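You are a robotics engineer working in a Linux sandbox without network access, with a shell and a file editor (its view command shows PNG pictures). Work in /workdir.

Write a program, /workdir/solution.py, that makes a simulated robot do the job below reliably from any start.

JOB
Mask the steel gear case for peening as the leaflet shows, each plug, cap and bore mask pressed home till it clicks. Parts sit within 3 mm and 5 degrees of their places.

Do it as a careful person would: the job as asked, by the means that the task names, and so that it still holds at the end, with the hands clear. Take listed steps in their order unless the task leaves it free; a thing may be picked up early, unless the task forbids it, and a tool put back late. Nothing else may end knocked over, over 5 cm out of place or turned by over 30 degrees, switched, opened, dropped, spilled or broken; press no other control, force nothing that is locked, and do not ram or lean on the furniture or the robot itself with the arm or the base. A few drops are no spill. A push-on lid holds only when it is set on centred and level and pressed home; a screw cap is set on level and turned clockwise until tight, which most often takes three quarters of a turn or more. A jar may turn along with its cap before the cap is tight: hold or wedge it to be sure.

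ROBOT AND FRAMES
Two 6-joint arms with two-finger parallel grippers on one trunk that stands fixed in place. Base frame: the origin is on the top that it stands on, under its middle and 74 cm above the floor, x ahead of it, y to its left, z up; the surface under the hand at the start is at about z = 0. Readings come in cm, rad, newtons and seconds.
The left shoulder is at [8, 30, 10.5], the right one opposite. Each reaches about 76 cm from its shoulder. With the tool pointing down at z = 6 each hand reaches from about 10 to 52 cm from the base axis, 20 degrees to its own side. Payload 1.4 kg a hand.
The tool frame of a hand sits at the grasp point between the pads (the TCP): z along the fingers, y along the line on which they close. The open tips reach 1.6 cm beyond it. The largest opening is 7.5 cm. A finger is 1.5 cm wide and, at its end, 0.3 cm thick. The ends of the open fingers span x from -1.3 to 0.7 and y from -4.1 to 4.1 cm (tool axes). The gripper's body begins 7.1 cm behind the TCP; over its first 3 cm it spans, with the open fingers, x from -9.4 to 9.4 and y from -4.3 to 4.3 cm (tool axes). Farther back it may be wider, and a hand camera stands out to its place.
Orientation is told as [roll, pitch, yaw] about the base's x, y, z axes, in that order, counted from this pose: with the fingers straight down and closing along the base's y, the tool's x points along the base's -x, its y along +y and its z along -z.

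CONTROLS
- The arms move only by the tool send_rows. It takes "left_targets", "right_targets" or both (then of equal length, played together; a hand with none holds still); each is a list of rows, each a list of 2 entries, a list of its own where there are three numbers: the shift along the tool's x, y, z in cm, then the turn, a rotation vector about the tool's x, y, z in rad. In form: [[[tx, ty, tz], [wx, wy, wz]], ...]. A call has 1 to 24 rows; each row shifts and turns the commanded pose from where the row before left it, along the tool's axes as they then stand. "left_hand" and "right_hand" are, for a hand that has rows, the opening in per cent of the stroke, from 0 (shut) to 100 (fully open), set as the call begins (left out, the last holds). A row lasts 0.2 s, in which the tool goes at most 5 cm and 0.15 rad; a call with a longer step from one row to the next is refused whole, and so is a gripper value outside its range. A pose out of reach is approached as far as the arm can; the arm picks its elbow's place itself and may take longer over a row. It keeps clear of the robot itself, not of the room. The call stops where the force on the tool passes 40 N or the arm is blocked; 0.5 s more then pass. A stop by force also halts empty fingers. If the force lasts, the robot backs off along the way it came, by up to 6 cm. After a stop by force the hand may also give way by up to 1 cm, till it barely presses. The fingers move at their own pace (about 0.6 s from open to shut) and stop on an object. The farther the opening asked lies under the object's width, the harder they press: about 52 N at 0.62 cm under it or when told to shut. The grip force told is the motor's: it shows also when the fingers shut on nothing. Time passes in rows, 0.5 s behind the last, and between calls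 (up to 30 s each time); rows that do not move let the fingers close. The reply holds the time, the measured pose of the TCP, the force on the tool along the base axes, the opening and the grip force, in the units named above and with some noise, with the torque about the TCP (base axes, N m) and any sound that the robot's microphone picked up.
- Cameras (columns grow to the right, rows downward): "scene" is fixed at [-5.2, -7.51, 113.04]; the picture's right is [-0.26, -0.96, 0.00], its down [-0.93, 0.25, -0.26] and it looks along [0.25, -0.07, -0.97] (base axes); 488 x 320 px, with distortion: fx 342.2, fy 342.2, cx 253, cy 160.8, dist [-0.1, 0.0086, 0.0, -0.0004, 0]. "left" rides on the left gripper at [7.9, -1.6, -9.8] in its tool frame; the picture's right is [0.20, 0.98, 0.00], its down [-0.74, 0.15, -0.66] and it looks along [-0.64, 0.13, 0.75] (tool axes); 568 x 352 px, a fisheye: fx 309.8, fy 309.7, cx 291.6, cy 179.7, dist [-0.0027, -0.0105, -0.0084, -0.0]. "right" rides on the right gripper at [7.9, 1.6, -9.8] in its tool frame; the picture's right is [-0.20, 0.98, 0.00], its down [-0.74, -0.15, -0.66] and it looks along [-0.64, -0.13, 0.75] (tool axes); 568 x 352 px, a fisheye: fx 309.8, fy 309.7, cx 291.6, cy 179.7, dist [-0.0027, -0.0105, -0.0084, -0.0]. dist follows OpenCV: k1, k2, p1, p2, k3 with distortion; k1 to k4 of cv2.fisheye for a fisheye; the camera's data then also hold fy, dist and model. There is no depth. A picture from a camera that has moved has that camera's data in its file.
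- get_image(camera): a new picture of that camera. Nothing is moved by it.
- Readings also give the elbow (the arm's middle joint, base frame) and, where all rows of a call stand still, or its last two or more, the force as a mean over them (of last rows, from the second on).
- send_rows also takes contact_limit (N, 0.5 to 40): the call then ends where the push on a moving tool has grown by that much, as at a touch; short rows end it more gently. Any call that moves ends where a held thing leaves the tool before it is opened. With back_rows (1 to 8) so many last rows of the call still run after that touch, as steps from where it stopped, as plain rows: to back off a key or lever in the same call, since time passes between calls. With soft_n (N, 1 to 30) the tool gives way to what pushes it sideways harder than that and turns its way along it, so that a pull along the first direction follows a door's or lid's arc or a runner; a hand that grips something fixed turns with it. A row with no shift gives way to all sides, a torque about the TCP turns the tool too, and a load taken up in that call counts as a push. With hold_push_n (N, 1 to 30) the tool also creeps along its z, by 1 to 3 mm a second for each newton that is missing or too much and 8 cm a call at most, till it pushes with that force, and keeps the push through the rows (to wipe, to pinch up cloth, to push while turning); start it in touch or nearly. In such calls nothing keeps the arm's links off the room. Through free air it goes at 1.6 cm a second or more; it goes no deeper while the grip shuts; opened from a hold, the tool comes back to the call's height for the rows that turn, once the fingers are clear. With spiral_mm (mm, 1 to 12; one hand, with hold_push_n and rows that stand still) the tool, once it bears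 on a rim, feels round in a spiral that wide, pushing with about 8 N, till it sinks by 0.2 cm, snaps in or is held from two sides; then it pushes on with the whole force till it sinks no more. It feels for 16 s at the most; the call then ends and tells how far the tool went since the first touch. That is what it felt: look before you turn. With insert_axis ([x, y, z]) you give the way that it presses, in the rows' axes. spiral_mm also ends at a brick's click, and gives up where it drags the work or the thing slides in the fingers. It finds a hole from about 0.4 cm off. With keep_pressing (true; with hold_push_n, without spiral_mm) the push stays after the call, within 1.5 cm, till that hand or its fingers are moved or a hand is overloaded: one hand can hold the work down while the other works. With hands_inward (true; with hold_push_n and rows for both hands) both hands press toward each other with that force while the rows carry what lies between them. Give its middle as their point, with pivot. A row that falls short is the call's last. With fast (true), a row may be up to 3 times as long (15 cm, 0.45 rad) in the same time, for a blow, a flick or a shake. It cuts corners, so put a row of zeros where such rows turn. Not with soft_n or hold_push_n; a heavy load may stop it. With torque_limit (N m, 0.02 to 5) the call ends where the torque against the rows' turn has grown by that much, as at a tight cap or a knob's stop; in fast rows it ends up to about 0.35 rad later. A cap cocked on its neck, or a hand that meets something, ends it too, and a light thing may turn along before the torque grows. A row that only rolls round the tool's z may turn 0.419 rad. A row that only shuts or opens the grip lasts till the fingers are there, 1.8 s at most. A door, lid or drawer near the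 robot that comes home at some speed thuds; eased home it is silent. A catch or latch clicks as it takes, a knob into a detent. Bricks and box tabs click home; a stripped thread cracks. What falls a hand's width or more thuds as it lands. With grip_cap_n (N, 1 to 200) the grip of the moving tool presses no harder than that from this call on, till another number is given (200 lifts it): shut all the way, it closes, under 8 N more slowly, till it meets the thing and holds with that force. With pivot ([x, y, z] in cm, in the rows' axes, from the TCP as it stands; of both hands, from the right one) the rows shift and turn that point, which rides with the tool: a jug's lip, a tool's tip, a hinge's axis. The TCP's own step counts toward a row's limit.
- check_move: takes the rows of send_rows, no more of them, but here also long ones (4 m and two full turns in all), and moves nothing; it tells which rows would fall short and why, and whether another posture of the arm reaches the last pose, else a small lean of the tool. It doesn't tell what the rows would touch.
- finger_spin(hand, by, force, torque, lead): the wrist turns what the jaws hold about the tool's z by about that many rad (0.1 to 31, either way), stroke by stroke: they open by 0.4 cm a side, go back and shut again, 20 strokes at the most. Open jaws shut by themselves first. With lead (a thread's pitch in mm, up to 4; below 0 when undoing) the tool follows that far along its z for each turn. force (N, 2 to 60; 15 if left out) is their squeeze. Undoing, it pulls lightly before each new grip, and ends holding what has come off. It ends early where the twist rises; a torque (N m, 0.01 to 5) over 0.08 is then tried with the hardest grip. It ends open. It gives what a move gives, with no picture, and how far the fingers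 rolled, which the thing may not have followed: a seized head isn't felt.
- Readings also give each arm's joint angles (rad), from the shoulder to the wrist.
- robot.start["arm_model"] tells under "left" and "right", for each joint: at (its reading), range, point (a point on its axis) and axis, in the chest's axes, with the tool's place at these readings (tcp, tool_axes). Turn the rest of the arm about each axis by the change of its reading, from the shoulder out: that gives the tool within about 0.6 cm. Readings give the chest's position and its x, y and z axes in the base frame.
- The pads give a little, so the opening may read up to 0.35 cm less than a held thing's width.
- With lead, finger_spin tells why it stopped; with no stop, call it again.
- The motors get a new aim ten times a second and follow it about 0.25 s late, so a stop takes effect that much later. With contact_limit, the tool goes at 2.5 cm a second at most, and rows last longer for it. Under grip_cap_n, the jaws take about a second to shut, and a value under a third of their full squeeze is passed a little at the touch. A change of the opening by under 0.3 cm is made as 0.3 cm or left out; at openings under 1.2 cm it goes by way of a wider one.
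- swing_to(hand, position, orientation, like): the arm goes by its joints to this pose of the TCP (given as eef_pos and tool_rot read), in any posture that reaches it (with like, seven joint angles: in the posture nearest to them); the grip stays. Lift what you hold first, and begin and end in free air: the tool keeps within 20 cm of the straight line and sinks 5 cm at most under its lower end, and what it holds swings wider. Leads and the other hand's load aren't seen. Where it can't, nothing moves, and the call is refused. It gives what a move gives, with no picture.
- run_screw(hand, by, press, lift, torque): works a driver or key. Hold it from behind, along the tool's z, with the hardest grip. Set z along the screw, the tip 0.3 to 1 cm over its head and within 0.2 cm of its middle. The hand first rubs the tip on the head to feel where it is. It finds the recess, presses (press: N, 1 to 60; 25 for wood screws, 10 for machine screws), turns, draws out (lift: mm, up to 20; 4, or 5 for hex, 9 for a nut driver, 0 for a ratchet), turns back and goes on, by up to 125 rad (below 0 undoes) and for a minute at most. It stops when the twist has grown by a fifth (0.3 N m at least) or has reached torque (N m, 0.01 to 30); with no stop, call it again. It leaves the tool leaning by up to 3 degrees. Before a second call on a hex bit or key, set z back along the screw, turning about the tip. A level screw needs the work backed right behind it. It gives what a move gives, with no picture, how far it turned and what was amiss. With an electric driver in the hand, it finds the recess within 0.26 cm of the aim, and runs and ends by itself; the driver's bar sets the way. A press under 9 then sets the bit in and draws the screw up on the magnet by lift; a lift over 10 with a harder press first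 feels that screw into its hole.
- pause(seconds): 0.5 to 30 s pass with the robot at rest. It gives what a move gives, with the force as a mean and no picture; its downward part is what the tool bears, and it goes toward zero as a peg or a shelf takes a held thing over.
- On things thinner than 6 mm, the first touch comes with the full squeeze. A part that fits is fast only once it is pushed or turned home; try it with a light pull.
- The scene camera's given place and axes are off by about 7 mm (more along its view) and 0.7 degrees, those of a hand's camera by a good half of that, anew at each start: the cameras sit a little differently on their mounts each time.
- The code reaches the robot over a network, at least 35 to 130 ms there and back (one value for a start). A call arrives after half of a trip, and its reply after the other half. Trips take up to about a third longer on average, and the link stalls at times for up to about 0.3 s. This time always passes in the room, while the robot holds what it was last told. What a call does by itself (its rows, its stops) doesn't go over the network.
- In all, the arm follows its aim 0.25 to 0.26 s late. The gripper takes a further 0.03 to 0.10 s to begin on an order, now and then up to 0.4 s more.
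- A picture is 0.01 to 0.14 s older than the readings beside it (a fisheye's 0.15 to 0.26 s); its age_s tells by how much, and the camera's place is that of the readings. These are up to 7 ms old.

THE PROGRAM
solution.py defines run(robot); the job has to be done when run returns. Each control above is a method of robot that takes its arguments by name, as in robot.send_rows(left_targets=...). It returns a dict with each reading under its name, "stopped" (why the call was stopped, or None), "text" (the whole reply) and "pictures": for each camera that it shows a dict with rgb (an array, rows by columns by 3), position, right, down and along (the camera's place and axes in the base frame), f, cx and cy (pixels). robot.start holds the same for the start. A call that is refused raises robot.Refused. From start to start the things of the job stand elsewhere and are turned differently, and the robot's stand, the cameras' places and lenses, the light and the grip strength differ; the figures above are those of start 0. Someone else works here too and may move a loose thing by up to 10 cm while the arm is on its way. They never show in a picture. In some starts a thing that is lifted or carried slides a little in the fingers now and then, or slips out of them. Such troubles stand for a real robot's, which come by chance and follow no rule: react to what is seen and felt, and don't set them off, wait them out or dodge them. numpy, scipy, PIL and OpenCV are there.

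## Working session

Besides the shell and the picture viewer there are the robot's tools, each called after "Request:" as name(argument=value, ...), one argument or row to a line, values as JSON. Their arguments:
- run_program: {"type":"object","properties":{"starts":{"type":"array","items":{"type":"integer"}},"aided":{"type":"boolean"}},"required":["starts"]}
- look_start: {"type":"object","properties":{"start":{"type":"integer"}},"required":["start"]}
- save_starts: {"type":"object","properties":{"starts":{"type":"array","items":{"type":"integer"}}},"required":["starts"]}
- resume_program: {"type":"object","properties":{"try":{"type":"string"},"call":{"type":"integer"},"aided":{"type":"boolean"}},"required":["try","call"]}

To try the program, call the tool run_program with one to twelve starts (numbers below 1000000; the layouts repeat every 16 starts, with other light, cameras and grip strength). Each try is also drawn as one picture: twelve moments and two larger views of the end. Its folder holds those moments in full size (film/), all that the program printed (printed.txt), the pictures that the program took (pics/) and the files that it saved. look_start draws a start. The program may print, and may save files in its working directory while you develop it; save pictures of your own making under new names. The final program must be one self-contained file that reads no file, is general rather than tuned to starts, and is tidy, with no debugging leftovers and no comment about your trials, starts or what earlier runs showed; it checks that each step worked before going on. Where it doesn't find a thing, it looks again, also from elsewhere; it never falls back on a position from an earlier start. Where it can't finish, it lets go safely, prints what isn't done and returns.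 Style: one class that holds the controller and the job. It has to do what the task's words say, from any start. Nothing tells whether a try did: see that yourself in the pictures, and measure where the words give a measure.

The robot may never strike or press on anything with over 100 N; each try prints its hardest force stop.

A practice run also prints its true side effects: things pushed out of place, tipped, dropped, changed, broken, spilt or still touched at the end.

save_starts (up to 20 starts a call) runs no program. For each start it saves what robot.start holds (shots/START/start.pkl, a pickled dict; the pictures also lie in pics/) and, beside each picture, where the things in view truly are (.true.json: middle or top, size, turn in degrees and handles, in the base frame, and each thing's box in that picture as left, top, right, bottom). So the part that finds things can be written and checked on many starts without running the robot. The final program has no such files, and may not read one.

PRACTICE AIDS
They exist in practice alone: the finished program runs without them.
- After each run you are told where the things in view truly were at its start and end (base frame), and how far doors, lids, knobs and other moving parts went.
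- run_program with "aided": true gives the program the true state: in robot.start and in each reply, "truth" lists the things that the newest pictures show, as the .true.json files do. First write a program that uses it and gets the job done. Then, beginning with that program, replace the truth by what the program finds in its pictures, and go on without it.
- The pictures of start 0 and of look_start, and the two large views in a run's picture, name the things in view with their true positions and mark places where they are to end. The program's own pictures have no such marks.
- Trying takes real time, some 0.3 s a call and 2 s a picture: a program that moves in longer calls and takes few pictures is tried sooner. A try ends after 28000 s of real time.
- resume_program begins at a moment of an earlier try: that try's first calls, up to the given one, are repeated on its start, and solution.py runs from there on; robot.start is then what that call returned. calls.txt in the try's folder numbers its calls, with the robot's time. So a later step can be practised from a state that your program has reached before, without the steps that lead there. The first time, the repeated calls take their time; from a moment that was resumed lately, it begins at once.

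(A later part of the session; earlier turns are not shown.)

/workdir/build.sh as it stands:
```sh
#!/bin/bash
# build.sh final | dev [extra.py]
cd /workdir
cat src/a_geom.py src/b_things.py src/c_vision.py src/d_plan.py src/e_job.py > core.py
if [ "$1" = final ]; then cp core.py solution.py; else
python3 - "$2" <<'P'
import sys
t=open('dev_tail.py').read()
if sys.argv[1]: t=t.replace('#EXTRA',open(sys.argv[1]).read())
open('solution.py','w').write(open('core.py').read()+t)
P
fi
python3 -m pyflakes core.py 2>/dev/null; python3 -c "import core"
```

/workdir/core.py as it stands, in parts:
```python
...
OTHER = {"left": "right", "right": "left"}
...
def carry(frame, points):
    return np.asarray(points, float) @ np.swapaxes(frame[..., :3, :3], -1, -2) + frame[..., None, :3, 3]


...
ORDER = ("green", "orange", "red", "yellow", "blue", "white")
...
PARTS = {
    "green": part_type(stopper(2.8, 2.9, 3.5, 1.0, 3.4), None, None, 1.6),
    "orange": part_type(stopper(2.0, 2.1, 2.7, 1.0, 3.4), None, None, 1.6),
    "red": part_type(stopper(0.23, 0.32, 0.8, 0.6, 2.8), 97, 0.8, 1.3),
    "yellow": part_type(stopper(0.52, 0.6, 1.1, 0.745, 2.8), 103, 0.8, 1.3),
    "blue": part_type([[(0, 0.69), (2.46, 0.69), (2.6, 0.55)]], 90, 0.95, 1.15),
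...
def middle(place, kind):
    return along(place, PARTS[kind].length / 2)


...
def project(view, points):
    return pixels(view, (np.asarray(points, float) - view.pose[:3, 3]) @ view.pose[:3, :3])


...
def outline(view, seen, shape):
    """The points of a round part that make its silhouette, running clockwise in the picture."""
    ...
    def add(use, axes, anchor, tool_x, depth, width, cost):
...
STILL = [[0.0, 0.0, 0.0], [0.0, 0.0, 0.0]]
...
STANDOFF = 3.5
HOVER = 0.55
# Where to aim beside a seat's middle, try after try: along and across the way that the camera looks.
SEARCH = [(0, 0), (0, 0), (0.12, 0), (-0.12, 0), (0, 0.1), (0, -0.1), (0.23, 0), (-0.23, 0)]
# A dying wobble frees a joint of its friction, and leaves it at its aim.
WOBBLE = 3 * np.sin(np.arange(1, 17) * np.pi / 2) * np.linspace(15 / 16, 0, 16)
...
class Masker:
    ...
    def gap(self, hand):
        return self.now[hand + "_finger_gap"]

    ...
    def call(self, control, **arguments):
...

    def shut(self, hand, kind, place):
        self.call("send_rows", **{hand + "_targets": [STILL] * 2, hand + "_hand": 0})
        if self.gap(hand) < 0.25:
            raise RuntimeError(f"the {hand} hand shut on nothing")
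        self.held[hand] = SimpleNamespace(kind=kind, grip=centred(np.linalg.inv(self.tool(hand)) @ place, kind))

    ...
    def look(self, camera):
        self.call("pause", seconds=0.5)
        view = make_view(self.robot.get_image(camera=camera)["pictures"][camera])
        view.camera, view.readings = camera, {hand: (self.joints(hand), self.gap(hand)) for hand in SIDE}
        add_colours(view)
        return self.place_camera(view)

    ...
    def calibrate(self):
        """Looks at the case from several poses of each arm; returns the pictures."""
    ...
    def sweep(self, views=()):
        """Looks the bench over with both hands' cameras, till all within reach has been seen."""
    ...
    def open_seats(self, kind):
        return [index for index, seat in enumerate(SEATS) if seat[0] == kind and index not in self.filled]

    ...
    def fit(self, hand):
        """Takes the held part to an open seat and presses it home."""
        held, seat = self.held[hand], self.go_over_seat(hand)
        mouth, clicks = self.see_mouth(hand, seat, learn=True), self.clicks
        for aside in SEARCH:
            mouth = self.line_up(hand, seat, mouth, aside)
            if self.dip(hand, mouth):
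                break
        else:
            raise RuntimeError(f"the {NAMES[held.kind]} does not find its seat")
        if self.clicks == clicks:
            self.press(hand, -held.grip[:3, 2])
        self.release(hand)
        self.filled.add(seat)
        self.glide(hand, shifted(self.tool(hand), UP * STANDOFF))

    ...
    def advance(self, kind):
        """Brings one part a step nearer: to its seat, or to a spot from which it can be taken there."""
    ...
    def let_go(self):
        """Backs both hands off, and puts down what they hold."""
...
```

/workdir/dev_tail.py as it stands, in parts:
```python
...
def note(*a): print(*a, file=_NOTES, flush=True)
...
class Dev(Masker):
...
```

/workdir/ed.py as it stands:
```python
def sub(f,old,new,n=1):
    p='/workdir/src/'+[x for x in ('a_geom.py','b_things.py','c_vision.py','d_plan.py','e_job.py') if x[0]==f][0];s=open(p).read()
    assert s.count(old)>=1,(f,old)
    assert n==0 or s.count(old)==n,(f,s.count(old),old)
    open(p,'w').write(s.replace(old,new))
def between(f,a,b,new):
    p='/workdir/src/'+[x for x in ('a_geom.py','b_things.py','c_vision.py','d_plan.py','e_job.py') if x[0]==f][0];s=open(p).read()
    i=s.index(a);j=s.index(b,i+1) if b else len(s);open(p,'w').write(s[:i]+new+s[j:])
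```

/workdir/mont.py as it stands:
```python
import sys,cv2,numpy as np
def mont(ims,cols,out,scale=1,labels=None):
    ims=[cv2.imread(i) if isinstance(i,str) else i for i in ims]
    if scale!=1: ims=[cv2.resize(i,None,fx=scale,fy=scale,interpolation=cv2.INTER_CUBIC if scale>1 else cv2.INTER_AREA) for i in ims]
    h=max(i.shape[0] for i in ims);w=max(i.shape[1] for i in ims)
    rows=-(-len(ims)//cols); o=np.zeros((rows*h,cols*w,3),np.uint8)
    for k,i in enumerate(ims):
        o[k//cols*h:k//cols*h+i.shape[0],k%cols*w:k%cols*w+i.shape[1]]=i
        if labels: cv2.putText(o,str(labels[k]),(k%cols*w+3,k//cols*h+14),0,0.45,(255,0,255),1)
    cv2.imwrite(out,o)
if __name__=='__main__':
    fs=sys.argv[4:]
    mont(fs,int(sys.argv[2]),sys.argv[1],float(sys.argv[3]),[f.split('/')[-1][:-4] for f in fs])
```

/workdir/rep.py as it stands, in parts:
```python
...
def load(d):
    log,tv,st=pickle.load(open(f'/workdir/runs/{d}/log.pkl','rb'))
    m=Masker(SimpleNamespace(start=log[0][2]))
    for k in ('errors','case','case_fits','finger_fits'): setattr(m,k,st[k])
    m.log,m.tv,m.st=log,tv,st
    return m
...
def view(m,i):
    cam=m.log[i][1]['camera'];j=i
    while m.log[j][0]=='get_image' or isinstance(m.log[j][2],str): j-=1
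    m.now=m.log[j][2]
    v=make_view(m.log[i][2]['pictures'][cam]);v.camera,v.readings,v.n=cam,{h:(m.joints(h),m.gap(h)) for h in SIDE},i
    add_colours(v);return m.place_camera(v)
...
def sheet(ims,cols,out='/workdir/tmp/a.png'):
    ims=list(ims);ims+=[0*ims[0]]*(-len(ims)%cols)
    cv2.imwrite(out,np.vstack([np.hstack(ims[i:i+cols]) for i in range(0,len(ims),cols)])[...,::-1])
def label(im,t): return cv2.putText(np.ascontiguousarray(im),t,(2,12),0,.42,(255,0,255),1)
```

Request:
run_program(
  starts=[0,3,4,10],
)

```text
start 0: the program ran to its end; ended at 291 s after 282 calls; force stops 0; side effects: none; picture: runs/011_start0/film.png
truly, at the start (base frame, cm): large bore mask middle [20.2, 15.2, 1.7], turned 52.0 degrees; small bore mask middle [19.4, -69.8, 1.7], turned 122.0 degrees; red masking plug middle [29.0, 7.9, 0.7], turned -28.0 degrees; red masking plug middle [16.4, -19.9, 0.7], turned -170.0 degrees; red masking plug middle [14.8, -11.4, 0.7], turned 108.0 degrees; red masking plug middle [34.7, -70.1, 0.7], turned -59.0 degrees; red masking plug middle [29.1, -68.5, 0.7], turned 136.0 degrees; red masking plug middle [6.7, -47.2, 0.7], turned -110.0 degrees; yellow masking plug middle [42.0, 9.7, 1.0], turned 150.0 degrees; yellow masking plug middle [48.5, -5.5, 1.0], turned -69.0 degrees; yellow masking plug middle [49.6, -62.6, 1.0], turned 26.0 degrees; yellow masking plug middle [46.0, -55.3, 1.0], turned -66.0 degrees; blue masking cap middle [37.5, -1.1, 2.3], turned 14.0 degrees; blue masking cap middle [39.4, 15.1, 0.7], turned 53.0 degrees; blue masking cap middle [25.7, -60.0, 0.7], turned -14.0 degrees; blue masking cap middle [17.9, -29.1, 0.7], turned 133.0 degrees
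truly, at the end (base frame, cm): large bore mask middle [20.7, 15.6, 1.7], turned 61.0 degrees; small bore mask middle [19.4, -69.8, 1.7], turned 122.0 degrees; red masking plug middle [29.0, 7.9, 0.7], turned -28.0 degrees; red masking plug middle [16.4, -19.9, 0.7], turned -170.0 degrees; red masking plug middle [14.8, -11.4, 0.7], turned 108.0 degrees; red masking plug middle [34.7, -70.1, 0.7], turned -59.0 degrees; red masking plug middle [29.1, -68.5, 0.7], turned 136.0 degrees; red masking plug middle [6.7, -47.2, 0.7], turned -110.0 degrees; yellow masking plug middle [42.0, 9.7, 1.0], turned 150.0 degrees; yellow masking plug middle [48.5, -5.5, 1.0], turned -69.0 degrees; yellow masking plug middle [49.6, -62.6, 1.0], turned 26.0 degrees; yellow masking plug middle [46.0, -55.3, 1.0], turned -66.0 degrees; blue masking cap middle [37.5, -1.1, 2.3], turned 14.0 degrees; blue masking cap middle [39.4, 15.1, 0.7], turned 53.0 degrees; blue masking cap middle [25.7, -60.0, 0.7], turned -14.0 degrees; blue masking cap middle [17.9, -29.1, 0.7], turned 133.0 degrees
Trying again: the large bore mask does not lie in the fingers as it should.
Trying again: the large bore mask does not lie in the fingers as it should.
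Trying again: the large bore mask does not lie in the fingers as it should.
Trying again: the large bore mask does not lie in the fingers as it should.
Trying again: the large bore mask does not lie in the fingers as it should.
Trying again: the large bore mask does not lie in the fingers as it should.
Trying again: the large bore mask does not lie in the fingers as it should.
Trying again: the large bore mask does not lie in the fingers as it should.
Trying again: the large bore mask does not lie in the fingers as it should.
Trying again: the large bore mask does not lie in the fingers as it should.
Trying again: the large bore mask does not lie in the fingers as it should.
Trying again: the large bore mask does not lie in the fingers as it should.
Not fitted: large bore mask, small bore mask, red plug, red plug, red plug, red plug, red plug, red plug, yellow plug, yellow plug, yellow plug, yellow plug, blue cap, blue cap, blue cap, blue cap, white cap, white cap.

start 3: the program ran to its end; ended at 294 s after 288 calls; force stops 0; side effects: none; picture: runs/011_start3/film.png
truly, at the start (base frame, cm): large bore mask middle [24.5, 15.0, 1.7], turned -6.0 degrees; small bore mask middle [38.5, -44.6, 1.7], turned -90.0 degrees; red masking plug middle [45.4, 8.3, 0.7], turned 92.0 degrees; red masking plug middle [42.5, 19.2, 0.7], turned 21.0 degrees; red masking plug middle [27.8, -64.4, 0.7], turned -84.0 degrees; red masking plug middle [34.7, -50.8, 0.7], turned 151.0 degrees; red masking plug middle [45.5, -51.9, 0.7], turned 142.0 degrees; yellow masking plug middle [43.3, -8.6, 1.0], turned 133.0 degrees; yellow masking plug middle [26.7, 23.0, 1.0], turned -160.0 degrees; yellow masking plug middle [16.3, -19.8, 1.0], turned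 76.0 degrees; yellow masking plug middle [46.6, -65.3, 1.0], turned -9.0 degrees; blue masking cap middle [35.2, -9.2, 0.6], turned 179.0 degrees; blue masking cap middle [43.3, 0.9, 0.7], turned -13.0 degrees; blue masking cap middle [16.7, -52.3, 0.6], turned 175.0 degrees; blue masking cap middle [44.3, -24.0, 0.7], turned -141.0 degrees; white masking cap middle [20.4, -63.4, 0.7], turned 157.0 degrees
truly, at the end (base frame, cm): large bore mask middle [15.1, -8.0, 1.7], turned 15.0 degrees; small bore mask middle [38.5, -44.6, 1.7], turned -90.0 degrees; red masking plug middle [14.1, -28.5, 0.8], turned -71.0 degrees; red masking plug middle [45.4, 8.3, 0.7], turned 92.0 degrees; red masking plug middle [42.5, 19.2, 0.7], turned 21.0 degrees; red masking plug middle [27.8, -64.4, 0.7], turned -84.0 degrees; red masking plug middle [34.7, -50.8, 0.7], turned 151.0 degrees; yellow masking plug middle [43.3, -8.6, 1.0], turned 133.0 degrees; yellow masking plug middle [26.7, 23.0, 1.0], turned -160.0 degrees; yellow masking plug middle [16.3, -19.8, 1.0], turned 76.0 degrees; yellow masking plug middle [46.6, -65.3, 1.0], turned -9.0 degrees; blue masking cap middle [35.2, -9.2, 0.6], turned 179.0 degrees; blue masking cap middle [43.3, 0.9, 0.7], turned -13.0 degrees; blue masking cap middle [16.7, -52.3, 0.6], turned 175.0 degrees; blue masking cap middle [44.3, -24.0, 0.7], turned -141.0 degrees; white masking cap middle [20.4, -63.4, 0.7], turned 157.0 degrees
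Trying again: lost sight of a large bore mask.
Trying again: the large bore mask does not lie in the fingers as it should.
Trying again: the large bore mask does not lie in the fingers as it should.
Trying again: the large bore mask does not lie in the fingers as it should.
Trying again: the large bore mask does not lie in the fingers as it should.
Trying again: the large bore mask does not lie in the fingers as it should.
Trying again: the large bore mask does not lie in the fingers as it should.
Trying again: the large bore mask does not lie in the fingers as it should.
Trying again: the large bore mask does not lie in the fingers as it should.
Trying again: the large bore mask does not lie in the fingers as it should.
Trying again: the large bore mask does not lie in the fingers as it should.
Trying again: the large bore mask does not lie in the fingers as it should.
Not fitted: large bore mask, small bore mask, red plug, red plug, red plug, red plug, red plug, red plug, yellow plug, yellow plug, yellow plug, yellow plug, blue cap, blue cap, blue cap, blue cap, white cap, white cap.

start 4: the program ran to its end; ended at 277 s after 283 calls; force stops 0; side effects: none; picture: runs/011_start4/film.png
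truly, at the start (base frame, cm): large bore mask middle [46.0, 20.8, 1.7], turned -26.0 degrees; small bore mask middle [20.0, -62.5, 1.7], turned 13.0 degrees; red masking plug middle [18.0, -18.6, 0.7], turned 140.0 degrees; red masking plug middle [45.7, -3.3, 0.7], turned 38.0 degrees; red masking plug middle [31.1, 24.8, 0.7], turned 162.0 degrees; red masking plug middle [45.1, -49.0, 0.7], turned -134.0 degrees; red masking plug middle [46.4, -27.6, 0.7], turned -16.0 degrees; red masking plug middle [25.2, -33.6, 0.7], turned -121.0 degrees; yellow masking plug middle [17.7, 10.2, 1.0], turned 32.0 degrees; yellow masking plug middle [16.6, 28.2, 1.0], turned 62.0 degrees; yellow masking plug middle [46.4, -15.5, 1.0], turned 52.0 degrees; yellow masking plug middle [17.0, -55.1, 1.0], turned -76.0 degrees; blue masking cap middle [42.9, 9.9, 0.7], turned -8.0 degrees; blue masking cap middle [37.7, 14.8, 2.3], turned 142.0 degrees; blue masking cap middle [21.8, -29.1, 0.7], turned -162.0 degrees; blue masking cap middle [19.6, -25.1, 0.7], turned 19.0 degrees
truly, at the end (base frame, cm): large bore mask middle [13.7, -8.2, 1.7], turned 124.0 degrees; small bore mask middle [20.0, -62.5, 1.7], turned 13.0 degrees; red masking plug middle [18.0, -18.6, 0.7], turned 140.0 degrees; red masking plug middle [45.7, -3.3, 0.7], turned 38.0 degrees; red masking plug middle [31.1, 24.8, 0.7], turned 162.0 degrees; red masking plug middle [45.1, -49.0, 0.7], turned -134.0 degrees; red masking plug middle [46.4, -27.6, 0.7], turned -16.0 degrees; red masking plug middle [25.2, -33.6, 0.7], turned -121.0 degrees; yellow masking plug middle [17.7, 10.2, 1.0], turned 32.0 degrees; yellow masking plug middle [16.6, 28.2, 1.0], turned 62.0 degrees; yellow masking plug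 middle [46.4, -15.5, 1.0], turned 52.0 degrees; yellow masking plug middle [17.0, -55.1, 1.0], turned -76.0 degrees; blue masking cap middle [42.9, 9.9, 0.7], turned -8.0 degrees; blue masking cap middle [37.7, 14.8, 2.3], turned 142.0 degrees; blue masking cap middle [21.8, -29.1, 0.7], turned -162.0 degrees; blue masking cap middle [19.6, -25.1, 0.7], turned 19.0 degrees
Trying again: the large bore mask does not lie in the fingers as it should.
Trying again: the large bore mask does not lie in the fingers as it should.
Trying again: the large bore mask does not lie in the fingers as it should.
Trying again: the large bore mask does not lie in the fingers as it should.
Trying again: the large bore mask does not lie in the fingers as it should.
Trying again: the large bore mask does not lie in the fingers as it should.
Trying again: the large bore mask does not lie in the fingers as it should.
Trying again: the large bore mask does not lie in the fingers as it should.
Trying again: the large bore mask does not lie in the fingers as it should.
Trying again: the large bore mask does not lie in the fingers as it should.
Trying again: the large bore mask does not lie in the fingers as it should.
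Not fitted: large bore mask, small bore mask, red plug, red plug, red plug, red plug, red plug, red plug, yellow plug, yellow plug, yellow plug, yellow plug, blue cap, blue cap, blue cap, blue cap, white cap, white cap.

start 10: the program ran to its end; ended at 297 s after 299 calls; force stops 0; side effects: none; picture: runs/011_start10/film.png
truly, at the start (base frame, cm): large bore mask middle [35.0, 49.8, 1.7], turned 68.0 degrees; small bore mask middle [7.7, -9.5, 1.7], turned -92.0 degrees; red masking plug middle [41.6, 23.9, 0.7], turned 118.0 degrees; red masking plug middle [18.8, 19.7, 0.7], turned 176.0 degrees; red masking plug middle [50.1, 29.3, 0.7], turned -133.0 degrees; red masking plug middle [43.8, -17.0, 0.7], turned -76.0 degrees; red masking plug middle [39.0, -30.6, 0.7], turned -154.0 degrees; red masking plug middle [19.4, 10.0, 0.7], turned 159.0 degrees; yellow masking plug middle [31.4, 40.4, 1.0], turned -138.0 degrees; yellow masking plug middle [13.3, 8.3, 1.0], turned -149.0 degrees; yellow masking plug middle [14.2, -23.4, 1.0], turned -79.0 degrees; yellow masking plug middle [43.7, -27.1, 1.0], turned 130.0 degrees; blue masking cap middle [42.7, 32.5, 0.7], turned -171.0 degrees; blue masking cap middle [22.8, 31.2, 0.7], turned -50.0 degrees; blue masking cap middle [30.2, -34.1, 0.7], turned 31.0 degrees; blue masking cap middle [34.3, -35.8, 0.7], turned -165.0 degrees
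truly, at the end (base frame, cm): large bore mask middle [18.3, -15.9, 1.7], turned -136.0 degrees; small bore mask middle [7.7, -9.5, 1.7], turned -92.0 degrees; red masking plug middle [18.8, 19.7, 0.7], turned 176.0 degrees; red masking plug middle [43.8, -17.0, 0.7], turned -76.0 degrees; red masking plug middle [39.0, -30.6, 0.7], turned -154.0 degrees; red masking plug middle [19.4, 10.0, 0.7], turned 159.0 degrees; yellow masking plug middle [13.3, 8.3, 1.0], turned -149.0 degrees; yellow masking plug middle [14.2, -23.4, 1.0], turned -79.0 degrees; yellow masking plug middle [43.7, -27.1, 1.0], turned 130.0 degrees; blue masking cap middle [22.8, 31.2, 0.7], turned -50.0 degrees; blue masking cap middle [30.2, -34.1, 0.7], turned 31.0 degrees; blue masking cap middle [34.3, -35.8, 0.7], turned -165.0 degrees; white masking cap middle [39.7, -12.7, 0.9], turned -84.0 degrees; mask holder middle [31.5, 29.5, 1.2], turned -90.0 degrees; mask holder middle [31.5, -21.5, 1.2], turned -90.0 degrees; steel gear case middle [32.5, 4.0, 2.5], turned -90.0 degrees
Trying again: the large bore mask does not lie in the fingers as it should.
Trying again: the large bore mask does not lie in the fingers as it should.
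Trying again: the large bore mask does not lie in the fingers as it should.
Trying again: the large bore mask does not lie in the fingers as it should.
Trying again: the large bore mask does not lie in the fingers as it should.
Trying again: the large bore mask does not lie in the fingers as it should.
Trying again: the large bore mask does not lie in the fingers as it should.
Trying again: the large bore mask does not lie in the fingers as it should.
Trying again: the large bore mask does not lie in the fingers as it should.
Trying again: the large bore mask does not lie in the fingers as it should.
Trying again: the large bore mask does not lie in the fingers as it should.
Trying again: the large bore mask does not lie in the fingers as it should.
Not fitted: large bore mask, small bore mask, red plug, red plug, red plug, red plug, red plug, red plug, yellow plug, yellow plug, yellow plug, yellow plug, blue cap, blue cap, blue cap, blue cap, white cap, white cap.
```

```bash
cd /workdir; sed -n 17,45p runs/011_start0/notes.txt | cut -c1-200; cat > tv.py <<'E'
"""tv.py run sel... : draws tracked parts (blue = guess, magenta = fit); sel = kind or call numbers"""
from rep import *
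def draw(m,rec,r=None,z=None,S=300):
    n,kind,vp,guess,fit,share,hands,spread,span=rec
    v=view(m,n);v.pose=vp;v.hands=hands
    c=project(v,middle(guess if fit is None else fit,kind));d=np.linalg.norm(middle(guess,kind)-vp[:3,3])
    r=int(310/d*max(PARTS[kind].radius*1.35,2.0));z=S/(2*r)
    M=np.array([[z,0,-z*(c[0]-r)],[0,z,-z*(c[1]-r)]],float);im=cv2.warpAffine(v.rgb,M,(S,S),flags=cv2.INTER_CUBIC)
    for P,col in((guess,(0,255,255)),(fit,(255,0,255))):
        if P is None: continue
        pts,_=outline(v,np.linalg.inv(vp)@P,PARTS[kind].shape)
        for u in project(v,carry(P,pts))@M[:,:2].T+M[:,2]: cv2.circle(im,tuple(int(round(x)) for x in u),1 if col[0] else 0,col,-1)
    return label(im,f'{n} {kind} {share or 0:.2f}')
if __name__=='__main__':
    ims=[]
    for a in sys.argv[1:]:
        if os.path.isdir('runs/'+a): m=load(a);continue
        R=[r for r in m.tv if r[1]==a or str(r[0])==a];best={}
        for r in R:
            if r[0] not in best or (r[5] or 0)>(best[r[0]][5] or 0): best[r[0]]=r
        ims+=[draw(m,r) for r in best.values()]
    sheet(ims[:25],5)
E
python3 - <<'E'
import sys;sys.path.insert(0,'/workdir')
from tv import *
ims=[]
for d in ('011_start0','011_start3','011_start4','011_start10'):
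    m=load(d);ims+=[draw(m,r,S=380) for r in m.tv if r[7][0]==0.25][:2]
sheet(ims,4)
E
```

```text
case [ 31.38 -26.6    0.  ] [('blue', [39.0, -1.0], 0.98), ('blue', [39.0, 15.0], 1.0), ('blue', [17.0, -30.0], 1.0), ('blue', [24.0, -61.0], 0.99), ('green', [20.0, 15.0], 0.95), ('orange', [18.0, -7
[69 t=68 real=125] advance green
[69 t=68 real=125] examine ('green', array([20.22, 14.65,  1.2 ]))
   track 73 green share 0.98 hits 62 moved [-0.1  -0.24  0.08] turn 1 mid [10.48 14.38  1.78] tilt 1
[73 t=72 real=132] pick ('green', array([10.48, 14.38,  1.78]))
   plan right fit 3.3 z [ 0.07 -0.01 -1.  ] score 0.96
   track 79 green share 0.98 hits 98 moved [ 0.38 -0.34  0.06] turn 2 mid [10.86 14.04  1.84] tilt 1
   plan right fit 3.3 z [ 0.07 -0.01 -1.  ] score 1.12
   settle 1 [-0.02  0.09 -0.04]
   shut right 1.69 52.1
[84 t=84 real=150] fit right
   case 87 right share 0.85 hits 519 off [-0.02  0.03 -0.11  0.24  0.02 -0.11]
   track 87 green share 0.36 hits 33 moved [-0.39 -0.39 -0.22] turn 3 mid [ 31.18 -22.6    7.76] tilt 3
!! the large bore mask does not lie in the fingers as it should
[87 t=87 real=157] let_go
[87 t=87 real=157] put_down right
   reply 90 send_rows stopped in row 1 (right hand): the force on the tool changed by as much as was asked; the commanded pose now lies on the row's line, as far along as the tool got ["stopped in row
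[92 t=93 real=164] advance green
[92 t=93 real=164] pick ('green', array([18. , 14. ,  1.7]))
   plan right fit 3.3 z [ 0.21  0.04 -0.98] score 1.36
   track 96 green share 0.94 hits 99 moved [-0.12 -0.14  0.21] turn 1 mid [17.88 13.86  1.91] tilt 1
   plan right fit 3.3 z [ 0.21  0.04 -0.98] score 1.37
   settle 2 [ 0.16 -0.19  0.17]
   shut right 1.69 52.0
[102 t=103 real=175] fit right
   case 105 right share 0.84 hits 512 off [-0.03 -0.03 -0.08  0.1   0.12 -0.14]
   track 105 green share 0.44 hits 39 moved [-0.02 -0.47  0.13] turn 7 mid [ 31.42 -22.68   8.17] tilt 7
!! the large bore mask does not lie in the fingers as it should
[105 t=106 real=179] let_go
```

View /workdir/tmp/a.png

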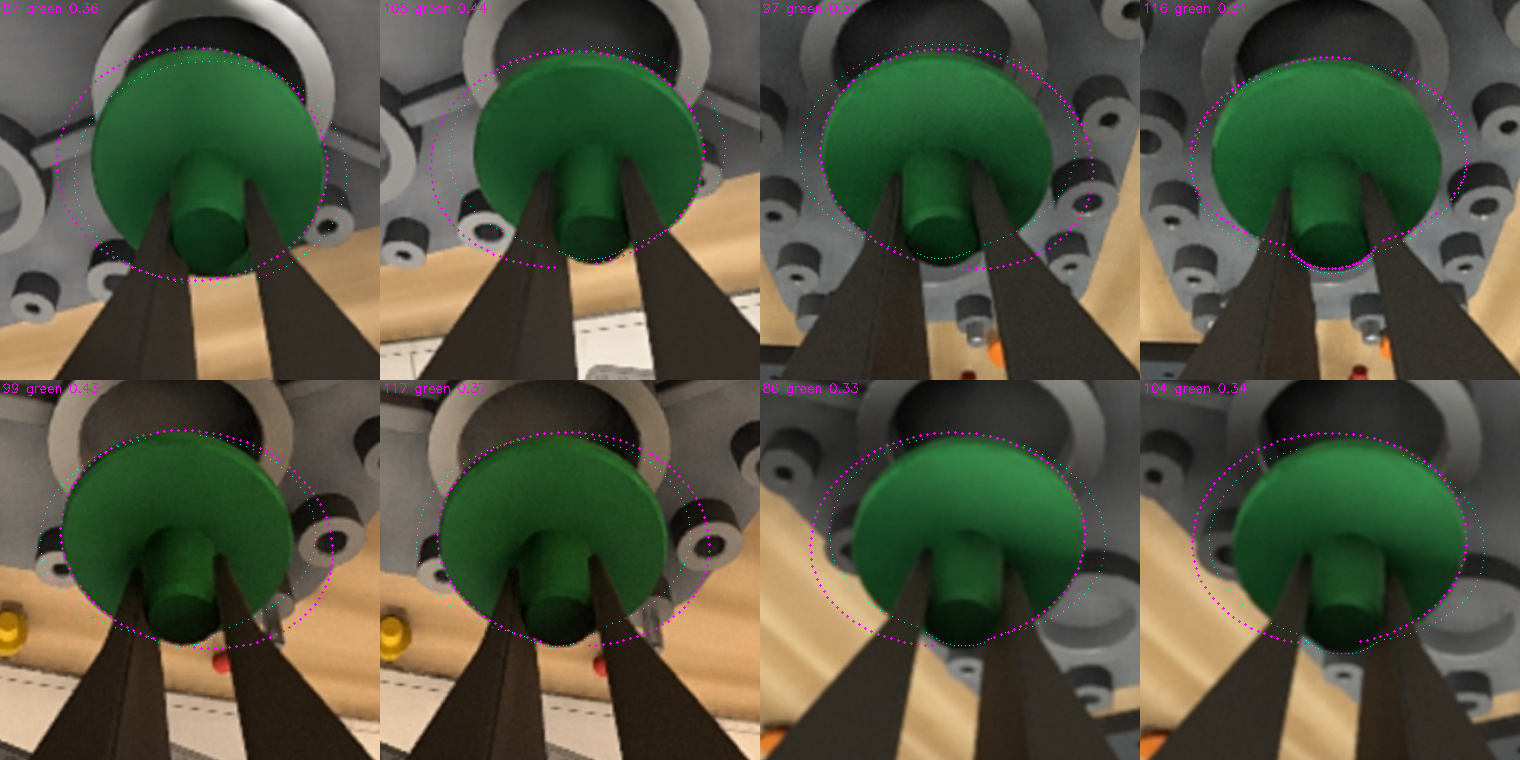

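```bash
cd /workdir; python3 - <<'E'
import pickle
for d,a,b in (('009_start0',76,90),('009_start0',100,108),('009_start0',134,144),('011_start0',82,92),('011_start0',100,108)):
    log,views,st=pickle.load(open(f'runs/{d}/log.pkl','rb'))
    print(d,[(i,n[:5],r.get('right_finger_gap'),r.get('right_gripper_force')) for i,(n,k,r) in enumerate(log) if a<=i<=b and n!='get_image'])
E
python3 mont.py tmp/a.png 2 1.3 runs/009_start0/pics/095_right.png runs/011_start0/pics/$(ls runs/011_start0/pics | grep png | sed -n 28p) runs/011_start0/pics/$(ls runs/011_start0/pics | grep png | sed -n 27p) runs/011_start0/pics/$(ls runs/011_start0/pics | grep png | sed -n 29p)
```

```text
009_start0 [(76, 'send_', 3.28, 0.0), (77, 'send_', 1.69, 52.3), (78, 'send_', 1.69, 52.2), (79, 'swing', 1.89, 52.8), (80, 'pause', 2.07, 51.6), (82, 'send_', 2.07, 51.9), (83, 'send_', 2.07, 51.8), (84, 'send_', 2.07, 52.2), (85, 'send_', 2.07, 52.2), (86, 'send_', 2.07, 52.0), (87, 'pause', 2.07, 52.4), (89, 'send_', 2.97, 0.1), (90, 'send_', 2.97, 0.0)]
009_start0 [(100, 'send_', 3.28, 0.1), (101, 'send_', 1.96, 52.0), (102, 'send_', 1.96, 51.9), (103, 'swing', 1.96, 52.4), (104, 'swing', 2.0, 51.9), (105, 'pause', 2.05, 52.1), (107, 'send_', 2.05, 51.5), (108, 'send_', 2.05, 51.7)]
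009_start0 [(134, 'send_', 2.44, 0.0), (135, 'send_', 0.48, 52.0), (136, 'send_', 0.48, 51.7), (137, 'swing', 0.48, 52.1), (138, 'swing', 0.48, 51.6), (139, 'swing', 0.48, 52.2), (140, 'send_', 0.48, 52.0), (141, 'send_', 0.48, 51.9), (142, 'send_', 1.36, 0.0), (143, 'send_', 1.39, 0.0), (144, 'send_', 1.39, 0.1)]
011_start0 [(82, 'send_', 3.28, 0.1), (83, 'send_', 1.69, 52.1), (84, 'send_', 1.69, 52.0), (85, 'swing', 1.69, 51.4), (86, 'pause', 1.69, 51.8), (88, 'swing', 1.69, 52.3), (89, 'send_', 1.69, 51.6), (90, 'send_', 1.69, 51.9), (91, 'send_', 2.6, 0.1), (92, 'send_', 2.6, 0.2)]
011_start0 [(100, 'send_', 3.3, 0.1), (101, 'send_', 1.69, 52.0), (102, 'send_', 1.69, 51.9), (103, 'swing', 1.69, 52.4), (104, 'pause', 1.69, 51.7), (106, 'swing', 1.69, 52.0), (107, 'send_', 1.69, 51.9), (108, 'send_', 1.69, 51.6)]
```

View /workdir/tmp/a.png

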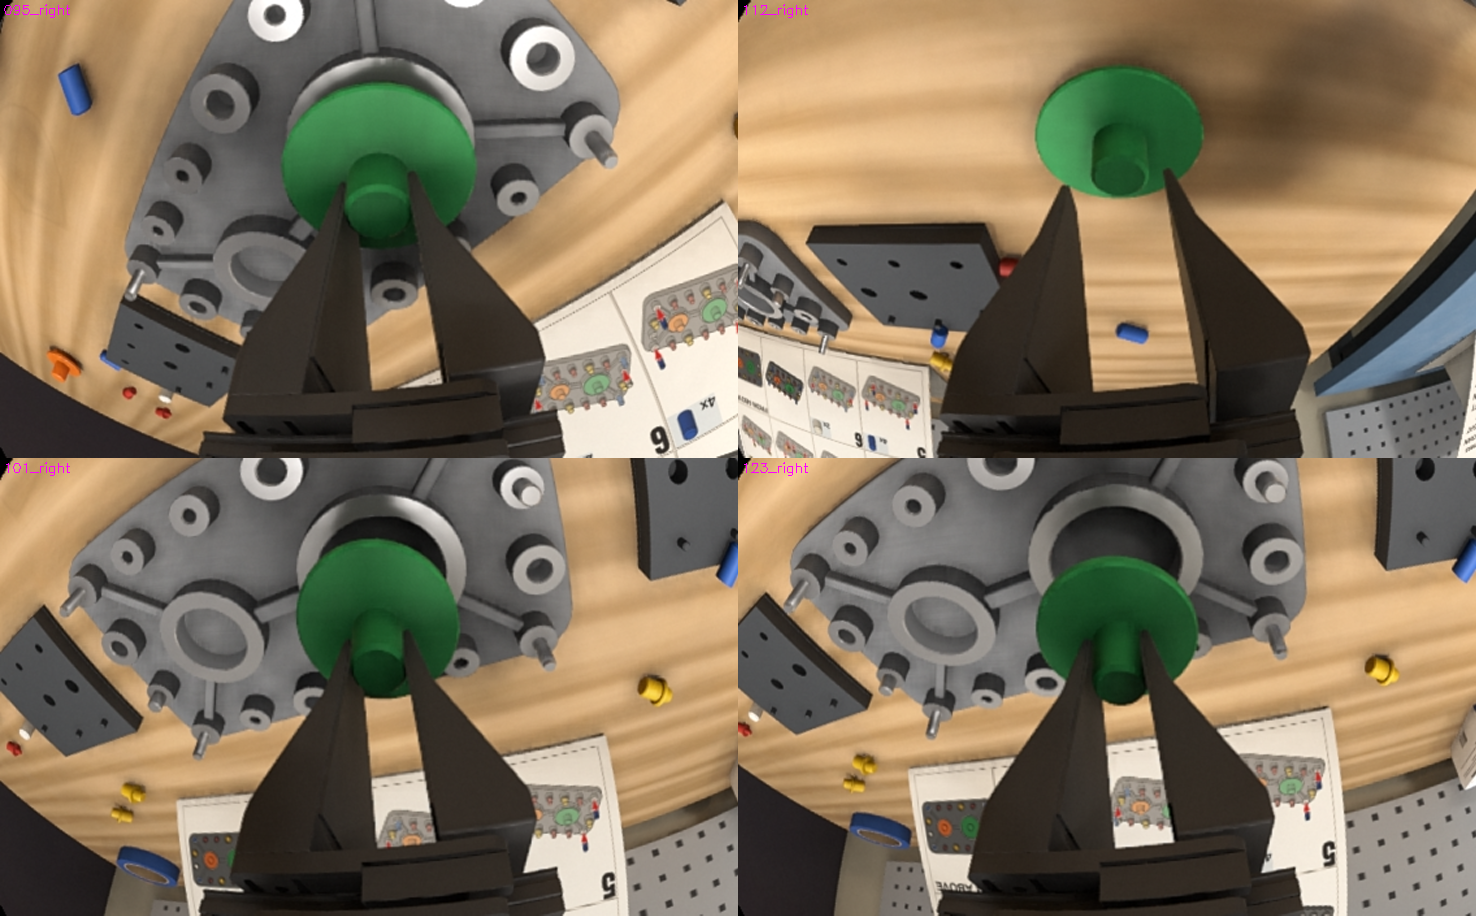

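```bash
cd /workdir
python3 - <<'E'
from ed import *
sub('e','''        self.call("send_rows", **{hand + "_targets": [STILL] * 2, hand + "_hand": 0})
        if self.gap(hand) < 0.25:''','''        self.squeeze(hand, LIGHT_GRIP)
        if self.gap(hand) < 0.25:''')
sub('e','''    def shut(self, hand, kind, place):''','''    def squeeze(self, hand, force):
        self.call("send_rows", **{hand + "_targets": [STILL] * 4, hand + "_hand": 0}, grip_cap_n=force)

    def shut(self, hand, kind, place):''')
sub('e','''HOVER = 0.55
''','''HOVER = 0.55
# The parts are of rubber, and keep their shape only in a light grip.
LIGHT_GRIP, FULL_GRIP = 12, 200
''')
sub('e','''        if self.clicks == clicks:
            self.press(''','''        if self.clicks == clicks:
            self.squeeze(hand, FULL_GRIP)
            self.press(''')
E
cat > x3.py <<'E'
_press = Dev.press
def press(s, hand, axis):
    s.look(hand); r = _press(s, hand, axis); s.look(hand); return r
Dev.press = press
_lower = Dev.lower
def lower(s, hand, by):
    if by < 0: s.look(hand)
    _lower(s, hand, by)
Dev.lower = lower
_shut = Dev.shut; _done = set()
def shut(s, hand, kind, place):
    _shut(s, hand, kind, place)
    key = (kind, s.held[OTHER[hand]] is None)
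    if key not in _done and PROBE and key[1]:
        _done.add(key); out = []
        for f in (6, 25, 200, 12): s.squeeze(hand, f); s.call("pause", seconds=0.5); out.append((f, s.gap(hand), s.now[hand + "_gripper_force"]))
        note("   squash", kind, out)
Dev.shut = shut
PROBE = True
def work(s):
    s.sweep(s.calibrate())
    for kind in ORDER:
        n = len(s.open_seats(kind)); bad = 0
        for _ in range(6):
            if len(s.open_seats(kind)) < n or bad > 2: break
            try: s.advance(kind)
            except RuntimeError as t: bad += 1; s.let_go()
Dev.work = work
E
./build.sh dev x3.py; OMP_NUM_THREADS=1 python3 mock.py 3 | tail -5
```

```text
Not fitted: red plug, red plug, red plug, red plug, red plug, yellow plug, yellow plug, yellow plug, blue cap, blue cap, blue cap, white cap.
3 seated 6 t 445 calls 414 pics 66 real 21
```

Request:
run_program(
  starts=[0,3,4,10],
)

```text
start 0: the program ran to its end; ended at 1938 s after 1095 calls; force stops 0; side effects: mk stud1 on the floor; picture: runs/012_start0/film.png
truly, at the start (base frame, cm): large bore mask middle [20.2, 15.2, 1.7], turned 52.0 degrees; small bore mask middle [19.4, -69.8, 1.7], turned 122.0 degrees; red masking plug middle [29.0, 7.9, 0.7], turned -28.0 degrees; red masking plug middle [16.4, -19.9, 0.7], turned -170.0 degrees; red masking plug middle [14.8, -11.4, 0.7], turned 108.0 degrees; red masking plug middle [34.7, -70.1, 0.7], turned -59.0 degrees; red masking plug middle [29.1, -68.5, 0.7], turned 136.0 degrees; red masking plug middle [6.7, -47.2, 0.7], turned -110.0 degrees; yellow masking plug middle [42.0, 9.7, 1.0], turned 150.0 degrees; yellow masking plug middle [48.5, -5.5, 1.0], turned -69.0 degrees; yellow masking plug middle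 [49.6, -62.6, 1.0], turned 26.0 degrees; yellow masking plug middle [46.0, -55.3, 1.0], turned -66.0 degrees; blue masking cap middle [37.5, -1.1, 2.3], turned 14.0 degrees; blue masking cap middle [39.4, 15.1, 0.7], turned 53.0 degrees; blue masking cap middle [25.7, -60.0, 0.7], turned -14.0 degrees; blue masking cap middle [17.9, -29.1, 0.7], turned 133.0 degrees
truly, at the end (base frame, cm): large bore mask middle [32.5, -21.5, 3.8], turned -169.0 degrees; small bore mask middle [32.5, -31.4, 3.8], turned 121.0 degrees; red masking plug middle [29.0, 7.9, 0.7], turned -28.0 degrees; red masking plug middle [38.9, -19.4, 3.4], turned -3.0 degrees; red masking plug middle [14.8, -11.4, 0.7], turned 108.0 degrees; red masking plug middle [34.7, -70.1, 0.7], turned -59.0 degrees; red masking plug middle [29.1, -68.5, 0.7], turned 136.0 degrees; red masking plug middle [6.7, -47.2, 0.7], turned -110.0 degrees; yellow masking plug middle [42.0, 9.7, 1.0], turned 150.0 degrees; yellow masking plug middle [48.5, -5.5, 1.0], turned -69.0 degrees; yellow masking plug middle [38.9, -28.2, 3.4], turned 53.0 degrees; yellow masking plug middle [46.0, -55.3, 1.0], turned -66.0 degrees; blue masking cap middle [37.5, -1.1, 2.3], turned 14.0 degrees; blue masking cap middle [25.7, -60.0, 0.7], turned -14.0 degrees; blue masking cap middle [17.6, -19.9, 1.3], turned -17.0 degrees; white masking cap middle [31.5, -40.6, 0.9], turned 65.0 degrees
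While letting go: no free spot for a blue cap.
Not fitted: red plug, red plug, red plug, red plug, red plug, yellow plug, yellow plug, yellow plug, blue cap, blue cap, blue cap, blue cap, white cap.

start 3: the program ran to its end; ended at 1683 s after 1004 calls; force stops 2, the hardest at 40 N; side effects: none; picture: runs/012_start3/film.png
truly, at the start (base frame, cm): large bore mask middle [24.5, 15.0, 1.7], turned -6.0 degrees; small bore mask middle [38.5, -44.6, 1.7], turned -90.0 degrees; red masking plug middle [45.4, 8.3, 0.7], turned 92.0 degrees; red masking plug middle [42.5, 19.2, 0.7], turned 21.0 degrees; red masking plug middle [27.8, -64.4, 0.7], turned -84.0 degrees; red masking plug middle [34.7, -50.8, 0.7], turned 151.0 degrees; red masking plug middle [45.5, -51.9, 0.7], turned 142.0 degrees; yellow masking plug middle [43.3, -8.6, 1.0], turned 133.0 degrees; yellow masking plug middle [26.7, 23.0, 1.0], turned -160.0 degrees; yellow masking plug middle [16.3, -19.8, 1.0], turned 76.0 degrees; yellow masking plug middle [46.6, -65.3, 1.0], turned -9.0 degrees; blue masking cap middle [35.2, -9.2, 0.6], turned 179.0 degrees; blue masking cap middle [43.3, 0.9, 0.7], turned -13.0 degrees; blue masking cap middle [16.7, -52.3, 0.6], turned 175.0 degrees; blue masking cap middle [44.3, -24.0, 0.7], turned -141.0 degrees; white masking cap middle [20.4, -63.4, 0.7], turned 157.0 degrees
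truly, at the end (base frame, cm): large bore mask middle [15.0, -8.1, 1.7], turned 13.0 degrees; small bore mask middle [32.5, -31.4, 3.8], turned -90.0 degrees; red masking plug middle [14.1, -28.5, 0.8], turned -71.0 degrees; red masking plug middle [45.4, 8.3, 0.7], turned 92.0 degrees; red masking plug middle [27.8, -64.4, 0.7], turned -84.0 degrees; red masking plug middle [38.9, -19.4, 3.4], turned -5.0 degrees; yellow masking plug middle [38.9, -28.2, 3.4], turned 159.0 degrees; yellow masking plug middle [14.6, -38.2, 1.0], turned -73.0 degrees; yellow masking plug middle [16.3, -19.8, 1.0], turned 76.0 degrees; yellow masking plug middle [46.6, -65.3, 1.0], turned -9.0 degrees; blue masking cap middle [35.2, -9.2, 0.6], turned 179.0 degrees; blue masking cap middle [43.3, 0.9, 0.7], turned -13.0 degrees; blue masking cap middle [16.7, -52.3, 0.6], turned 175.0 degrees; blue masking cap middle [37.1, -9.2, 0.6], turned -162.0 degrees; white masking cap middle [31.8, -41.3, 0.7], turned 17.0 degrees; white masking cap middle [21.5, -61.1, 0.7], turned 96.0 degrees
While letting go: no free spot for a yellow plug.
Not fitted: large bore mask, red plug, red plug, red plug, red plug, red plug, yellow plug, yellow plug, yellow plug, blue cap, blue cap, blue cap, white cap.

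start 4: the program ran to its end; ended at 802 s after 572 calls; force stops 1, the hardest at 40 N; side effects: none; picture: runs/012_start4/film.png
truly, at the start (base frame, cm): large bore mask middle [46.0, 20.8, 1.7], turned -26.0 degrees; small bore mask middle [20.0, -62.5, 1.7], turned 13.0 degrees; red masking plug middle [18.0, -18.6, 0.7], turned 140.0 degrees; red masking plug middle [45.7, -3.3, 0.7], turned 38.0 degrees; red masking plug middle [31.1, 24.8, 0.7], turned 162.0 degrees; red masking plug middle [45.1, -49.0, 0.7], turned -134.0 degrees; red masking plug middle [46.4, -27.6, 0.7], turned -16.0 degrees; red masking plug middle [25.2, -33.6, 0.7], turned -121.0 degrees; yellow masking plug middle [17.7, 10.2, 1.0], turned 32.0 degrees; yellow masking plug middle [16.6, 28.2, 1.0], turned 62.0 degrees; yellow masking plug middle [46.4, -15.5, 1.0], turned 52.0 degrees; yellow masking plug middle [17.0, -55.1, 1.0], turned -76.0 degrees; blue masking cap middle [42.9, 9.9, 0.7], turned -8.0 degrees; blue masking cap middle [37.7, 14.8, 2.3], turned 142.0 degrees; blue masking cap middle [21.8, -29.1, 0.7], turned -162.0 degrees; blue masking cap middle [19.6, -25.1, 0.7], turned 19.0 degrees
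truly, at the end (base frame, cm): large bore mask middle [32.5, -11.5, 3.8], turned -25.0 degrees; small bore mask middle [32.3, -21.4, 4.4], turned 49.0 degrees; red masking plug middle [18.0, -18.6, 0.7], turned 140.0 degrees; red masking plug middle [45.7, -3.3, 0.7], turned 38.0 degrees; red masking plug middle [45.1, -49.0, 0.7], turned -134.0 degrees; red masking plug middle [46.4, -27.6, 0.7], turned -16.0 degrees; red masking plug middle [25.2, -33.6, 0.7], turned -121.0 degrees; yellow masking plug middle [34.6, -4.4, 3.5], turned 108.0 degrees; yellow masking plug middle [22.4, -40.9, 1.0], turned 135.0 degrees; yellow masking plug middle [46.4, -15.5, 1.0], turned 52.0 degrees; yellow masking plug middle [17.0, -55.1, 1.0], turned -76.0 degrees; blue masking cap middle [42.9, 9.9, 0.7], turned -8.0 degrees; blue masking cap middle [37.7, 14.8, 2.3], turned 142.0 degrees; blue masking cap middle [21.8, -29.1, 0.7], turned -162.0 degrees; blue masking cap middle [19.6, -25.1, 0.7], turned 19.0 degrees; white masking cap middle [20.8, 3.9, 0.9], turned -19.0 degrees
Not fitted: red plug, red plug, red plug, red plug, red plug, yellow plug, yellow plug, yellow plug, blue cap, blue cap, blue cap, blue cap, white cap.

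start 10: the program ran to its end; ended at 1131 s after 689 calls; force stops 0; side effects: none; picture: runs/012_start10/film.png
truly, at the start (base frame, cm): large bore mask middle [35.0, 49.8, 1.7], turned 68.0 degrees; small bore mask middle [7.7, -9.5, 1.7], turned -92.0 degrees; red masking plug middle [41.6, 23.9, 0.7], turned 118.0 degrees; red masking plug middle [18.8, 19.7, 0.7], turned 176.0 degrees; red masking plug middle [50.1, 29.3, 0.7], turned -133.0 degrees; red masking plug middle [43.8, -17.0, 0.7], turned -76.0 degrees; red masking plug middle [39.0, -30.6, 0.7], turned -154.0 degrees; red masking plug middle [19.4, 10.0, 0.7], turned 159.0 degrees; yellow masking plug middle [31.4, 40.4, 1.0], turned -138.0 degrees; yellow masking plug middle [13.3, 8.3, 1.0], turned -149.0 degrees; yellow masking plug middle [14.2, -23.4, 1.0], turned -79.0 degrees; yellow masking plug middle [43.7, -27.1, 1.0], turned 130.0 degrees; blue masking cap middle [42.7, 32.5, 0.7], turned -171.0 degrees; blue masking cap middle [22.8, 31.2, 0.7], turned -50.0 degrees; blue masking cap middle [30.2, -34.1, 0.7], turned 31.0 degrees; blue masking cap middle [34.3, -35.8, 0.7], turned -165.0 degrees
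truly, at the end (base frame, cm): large bore mask middle [32.5, 8.5, 3.8], turned 168.0 degrees; small bore mask middle [32.5, -1.4, 3.8], turned -93.0 degrees; red masking plug middle [41.6, 23.9, 0.7], turned 118.0 degrees; red masking plug middle [18.8, 19.7, 0.7], turned 176.0 degrees; red masking plug middle [38.9, 10.6, 3.4], turned -35.0 degrees; red masking plug middle [39.0, -30.6, 0.7], turned -154.0 degrees; red masking plug middle [19.4, 10.0, 0.7], turned 159.0 degrees; yellow masking plug middle [38.9, 1.8, 3.5], turned 177.0 degrees; yellow masking plug middle [13.3, 8.3, 1.0], turned -149.0 degrees; yellow masking plug middle [14.2, -23.4, 1.0], turned -79.0 degrees; yellow masking plug middle [43.7, -27.1, 1.0], turned 130.0 degrees; blue masking cap middle [16.4, -6.2, 1.3], turned -153.0 degrees; blue masking cap middle [30.2, -34.1, 0.7], turned 31.0 degrees; blue masking cap middle [34.3, -35.8, 0.7], turned -165.0 degrees; white masking cap middle [30.4, 15.6, 3.9], turned -52.0 degrees; white masking cap middle [39.7, -12.7, 0.9], turned -84.0 degrees
Not fitted: red plug, red plug, red plug, red plug, red plug, yellow plug, yellow plug, yellow plug, blue cap, blue cap, blue cap, blue cap, white cap.
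```

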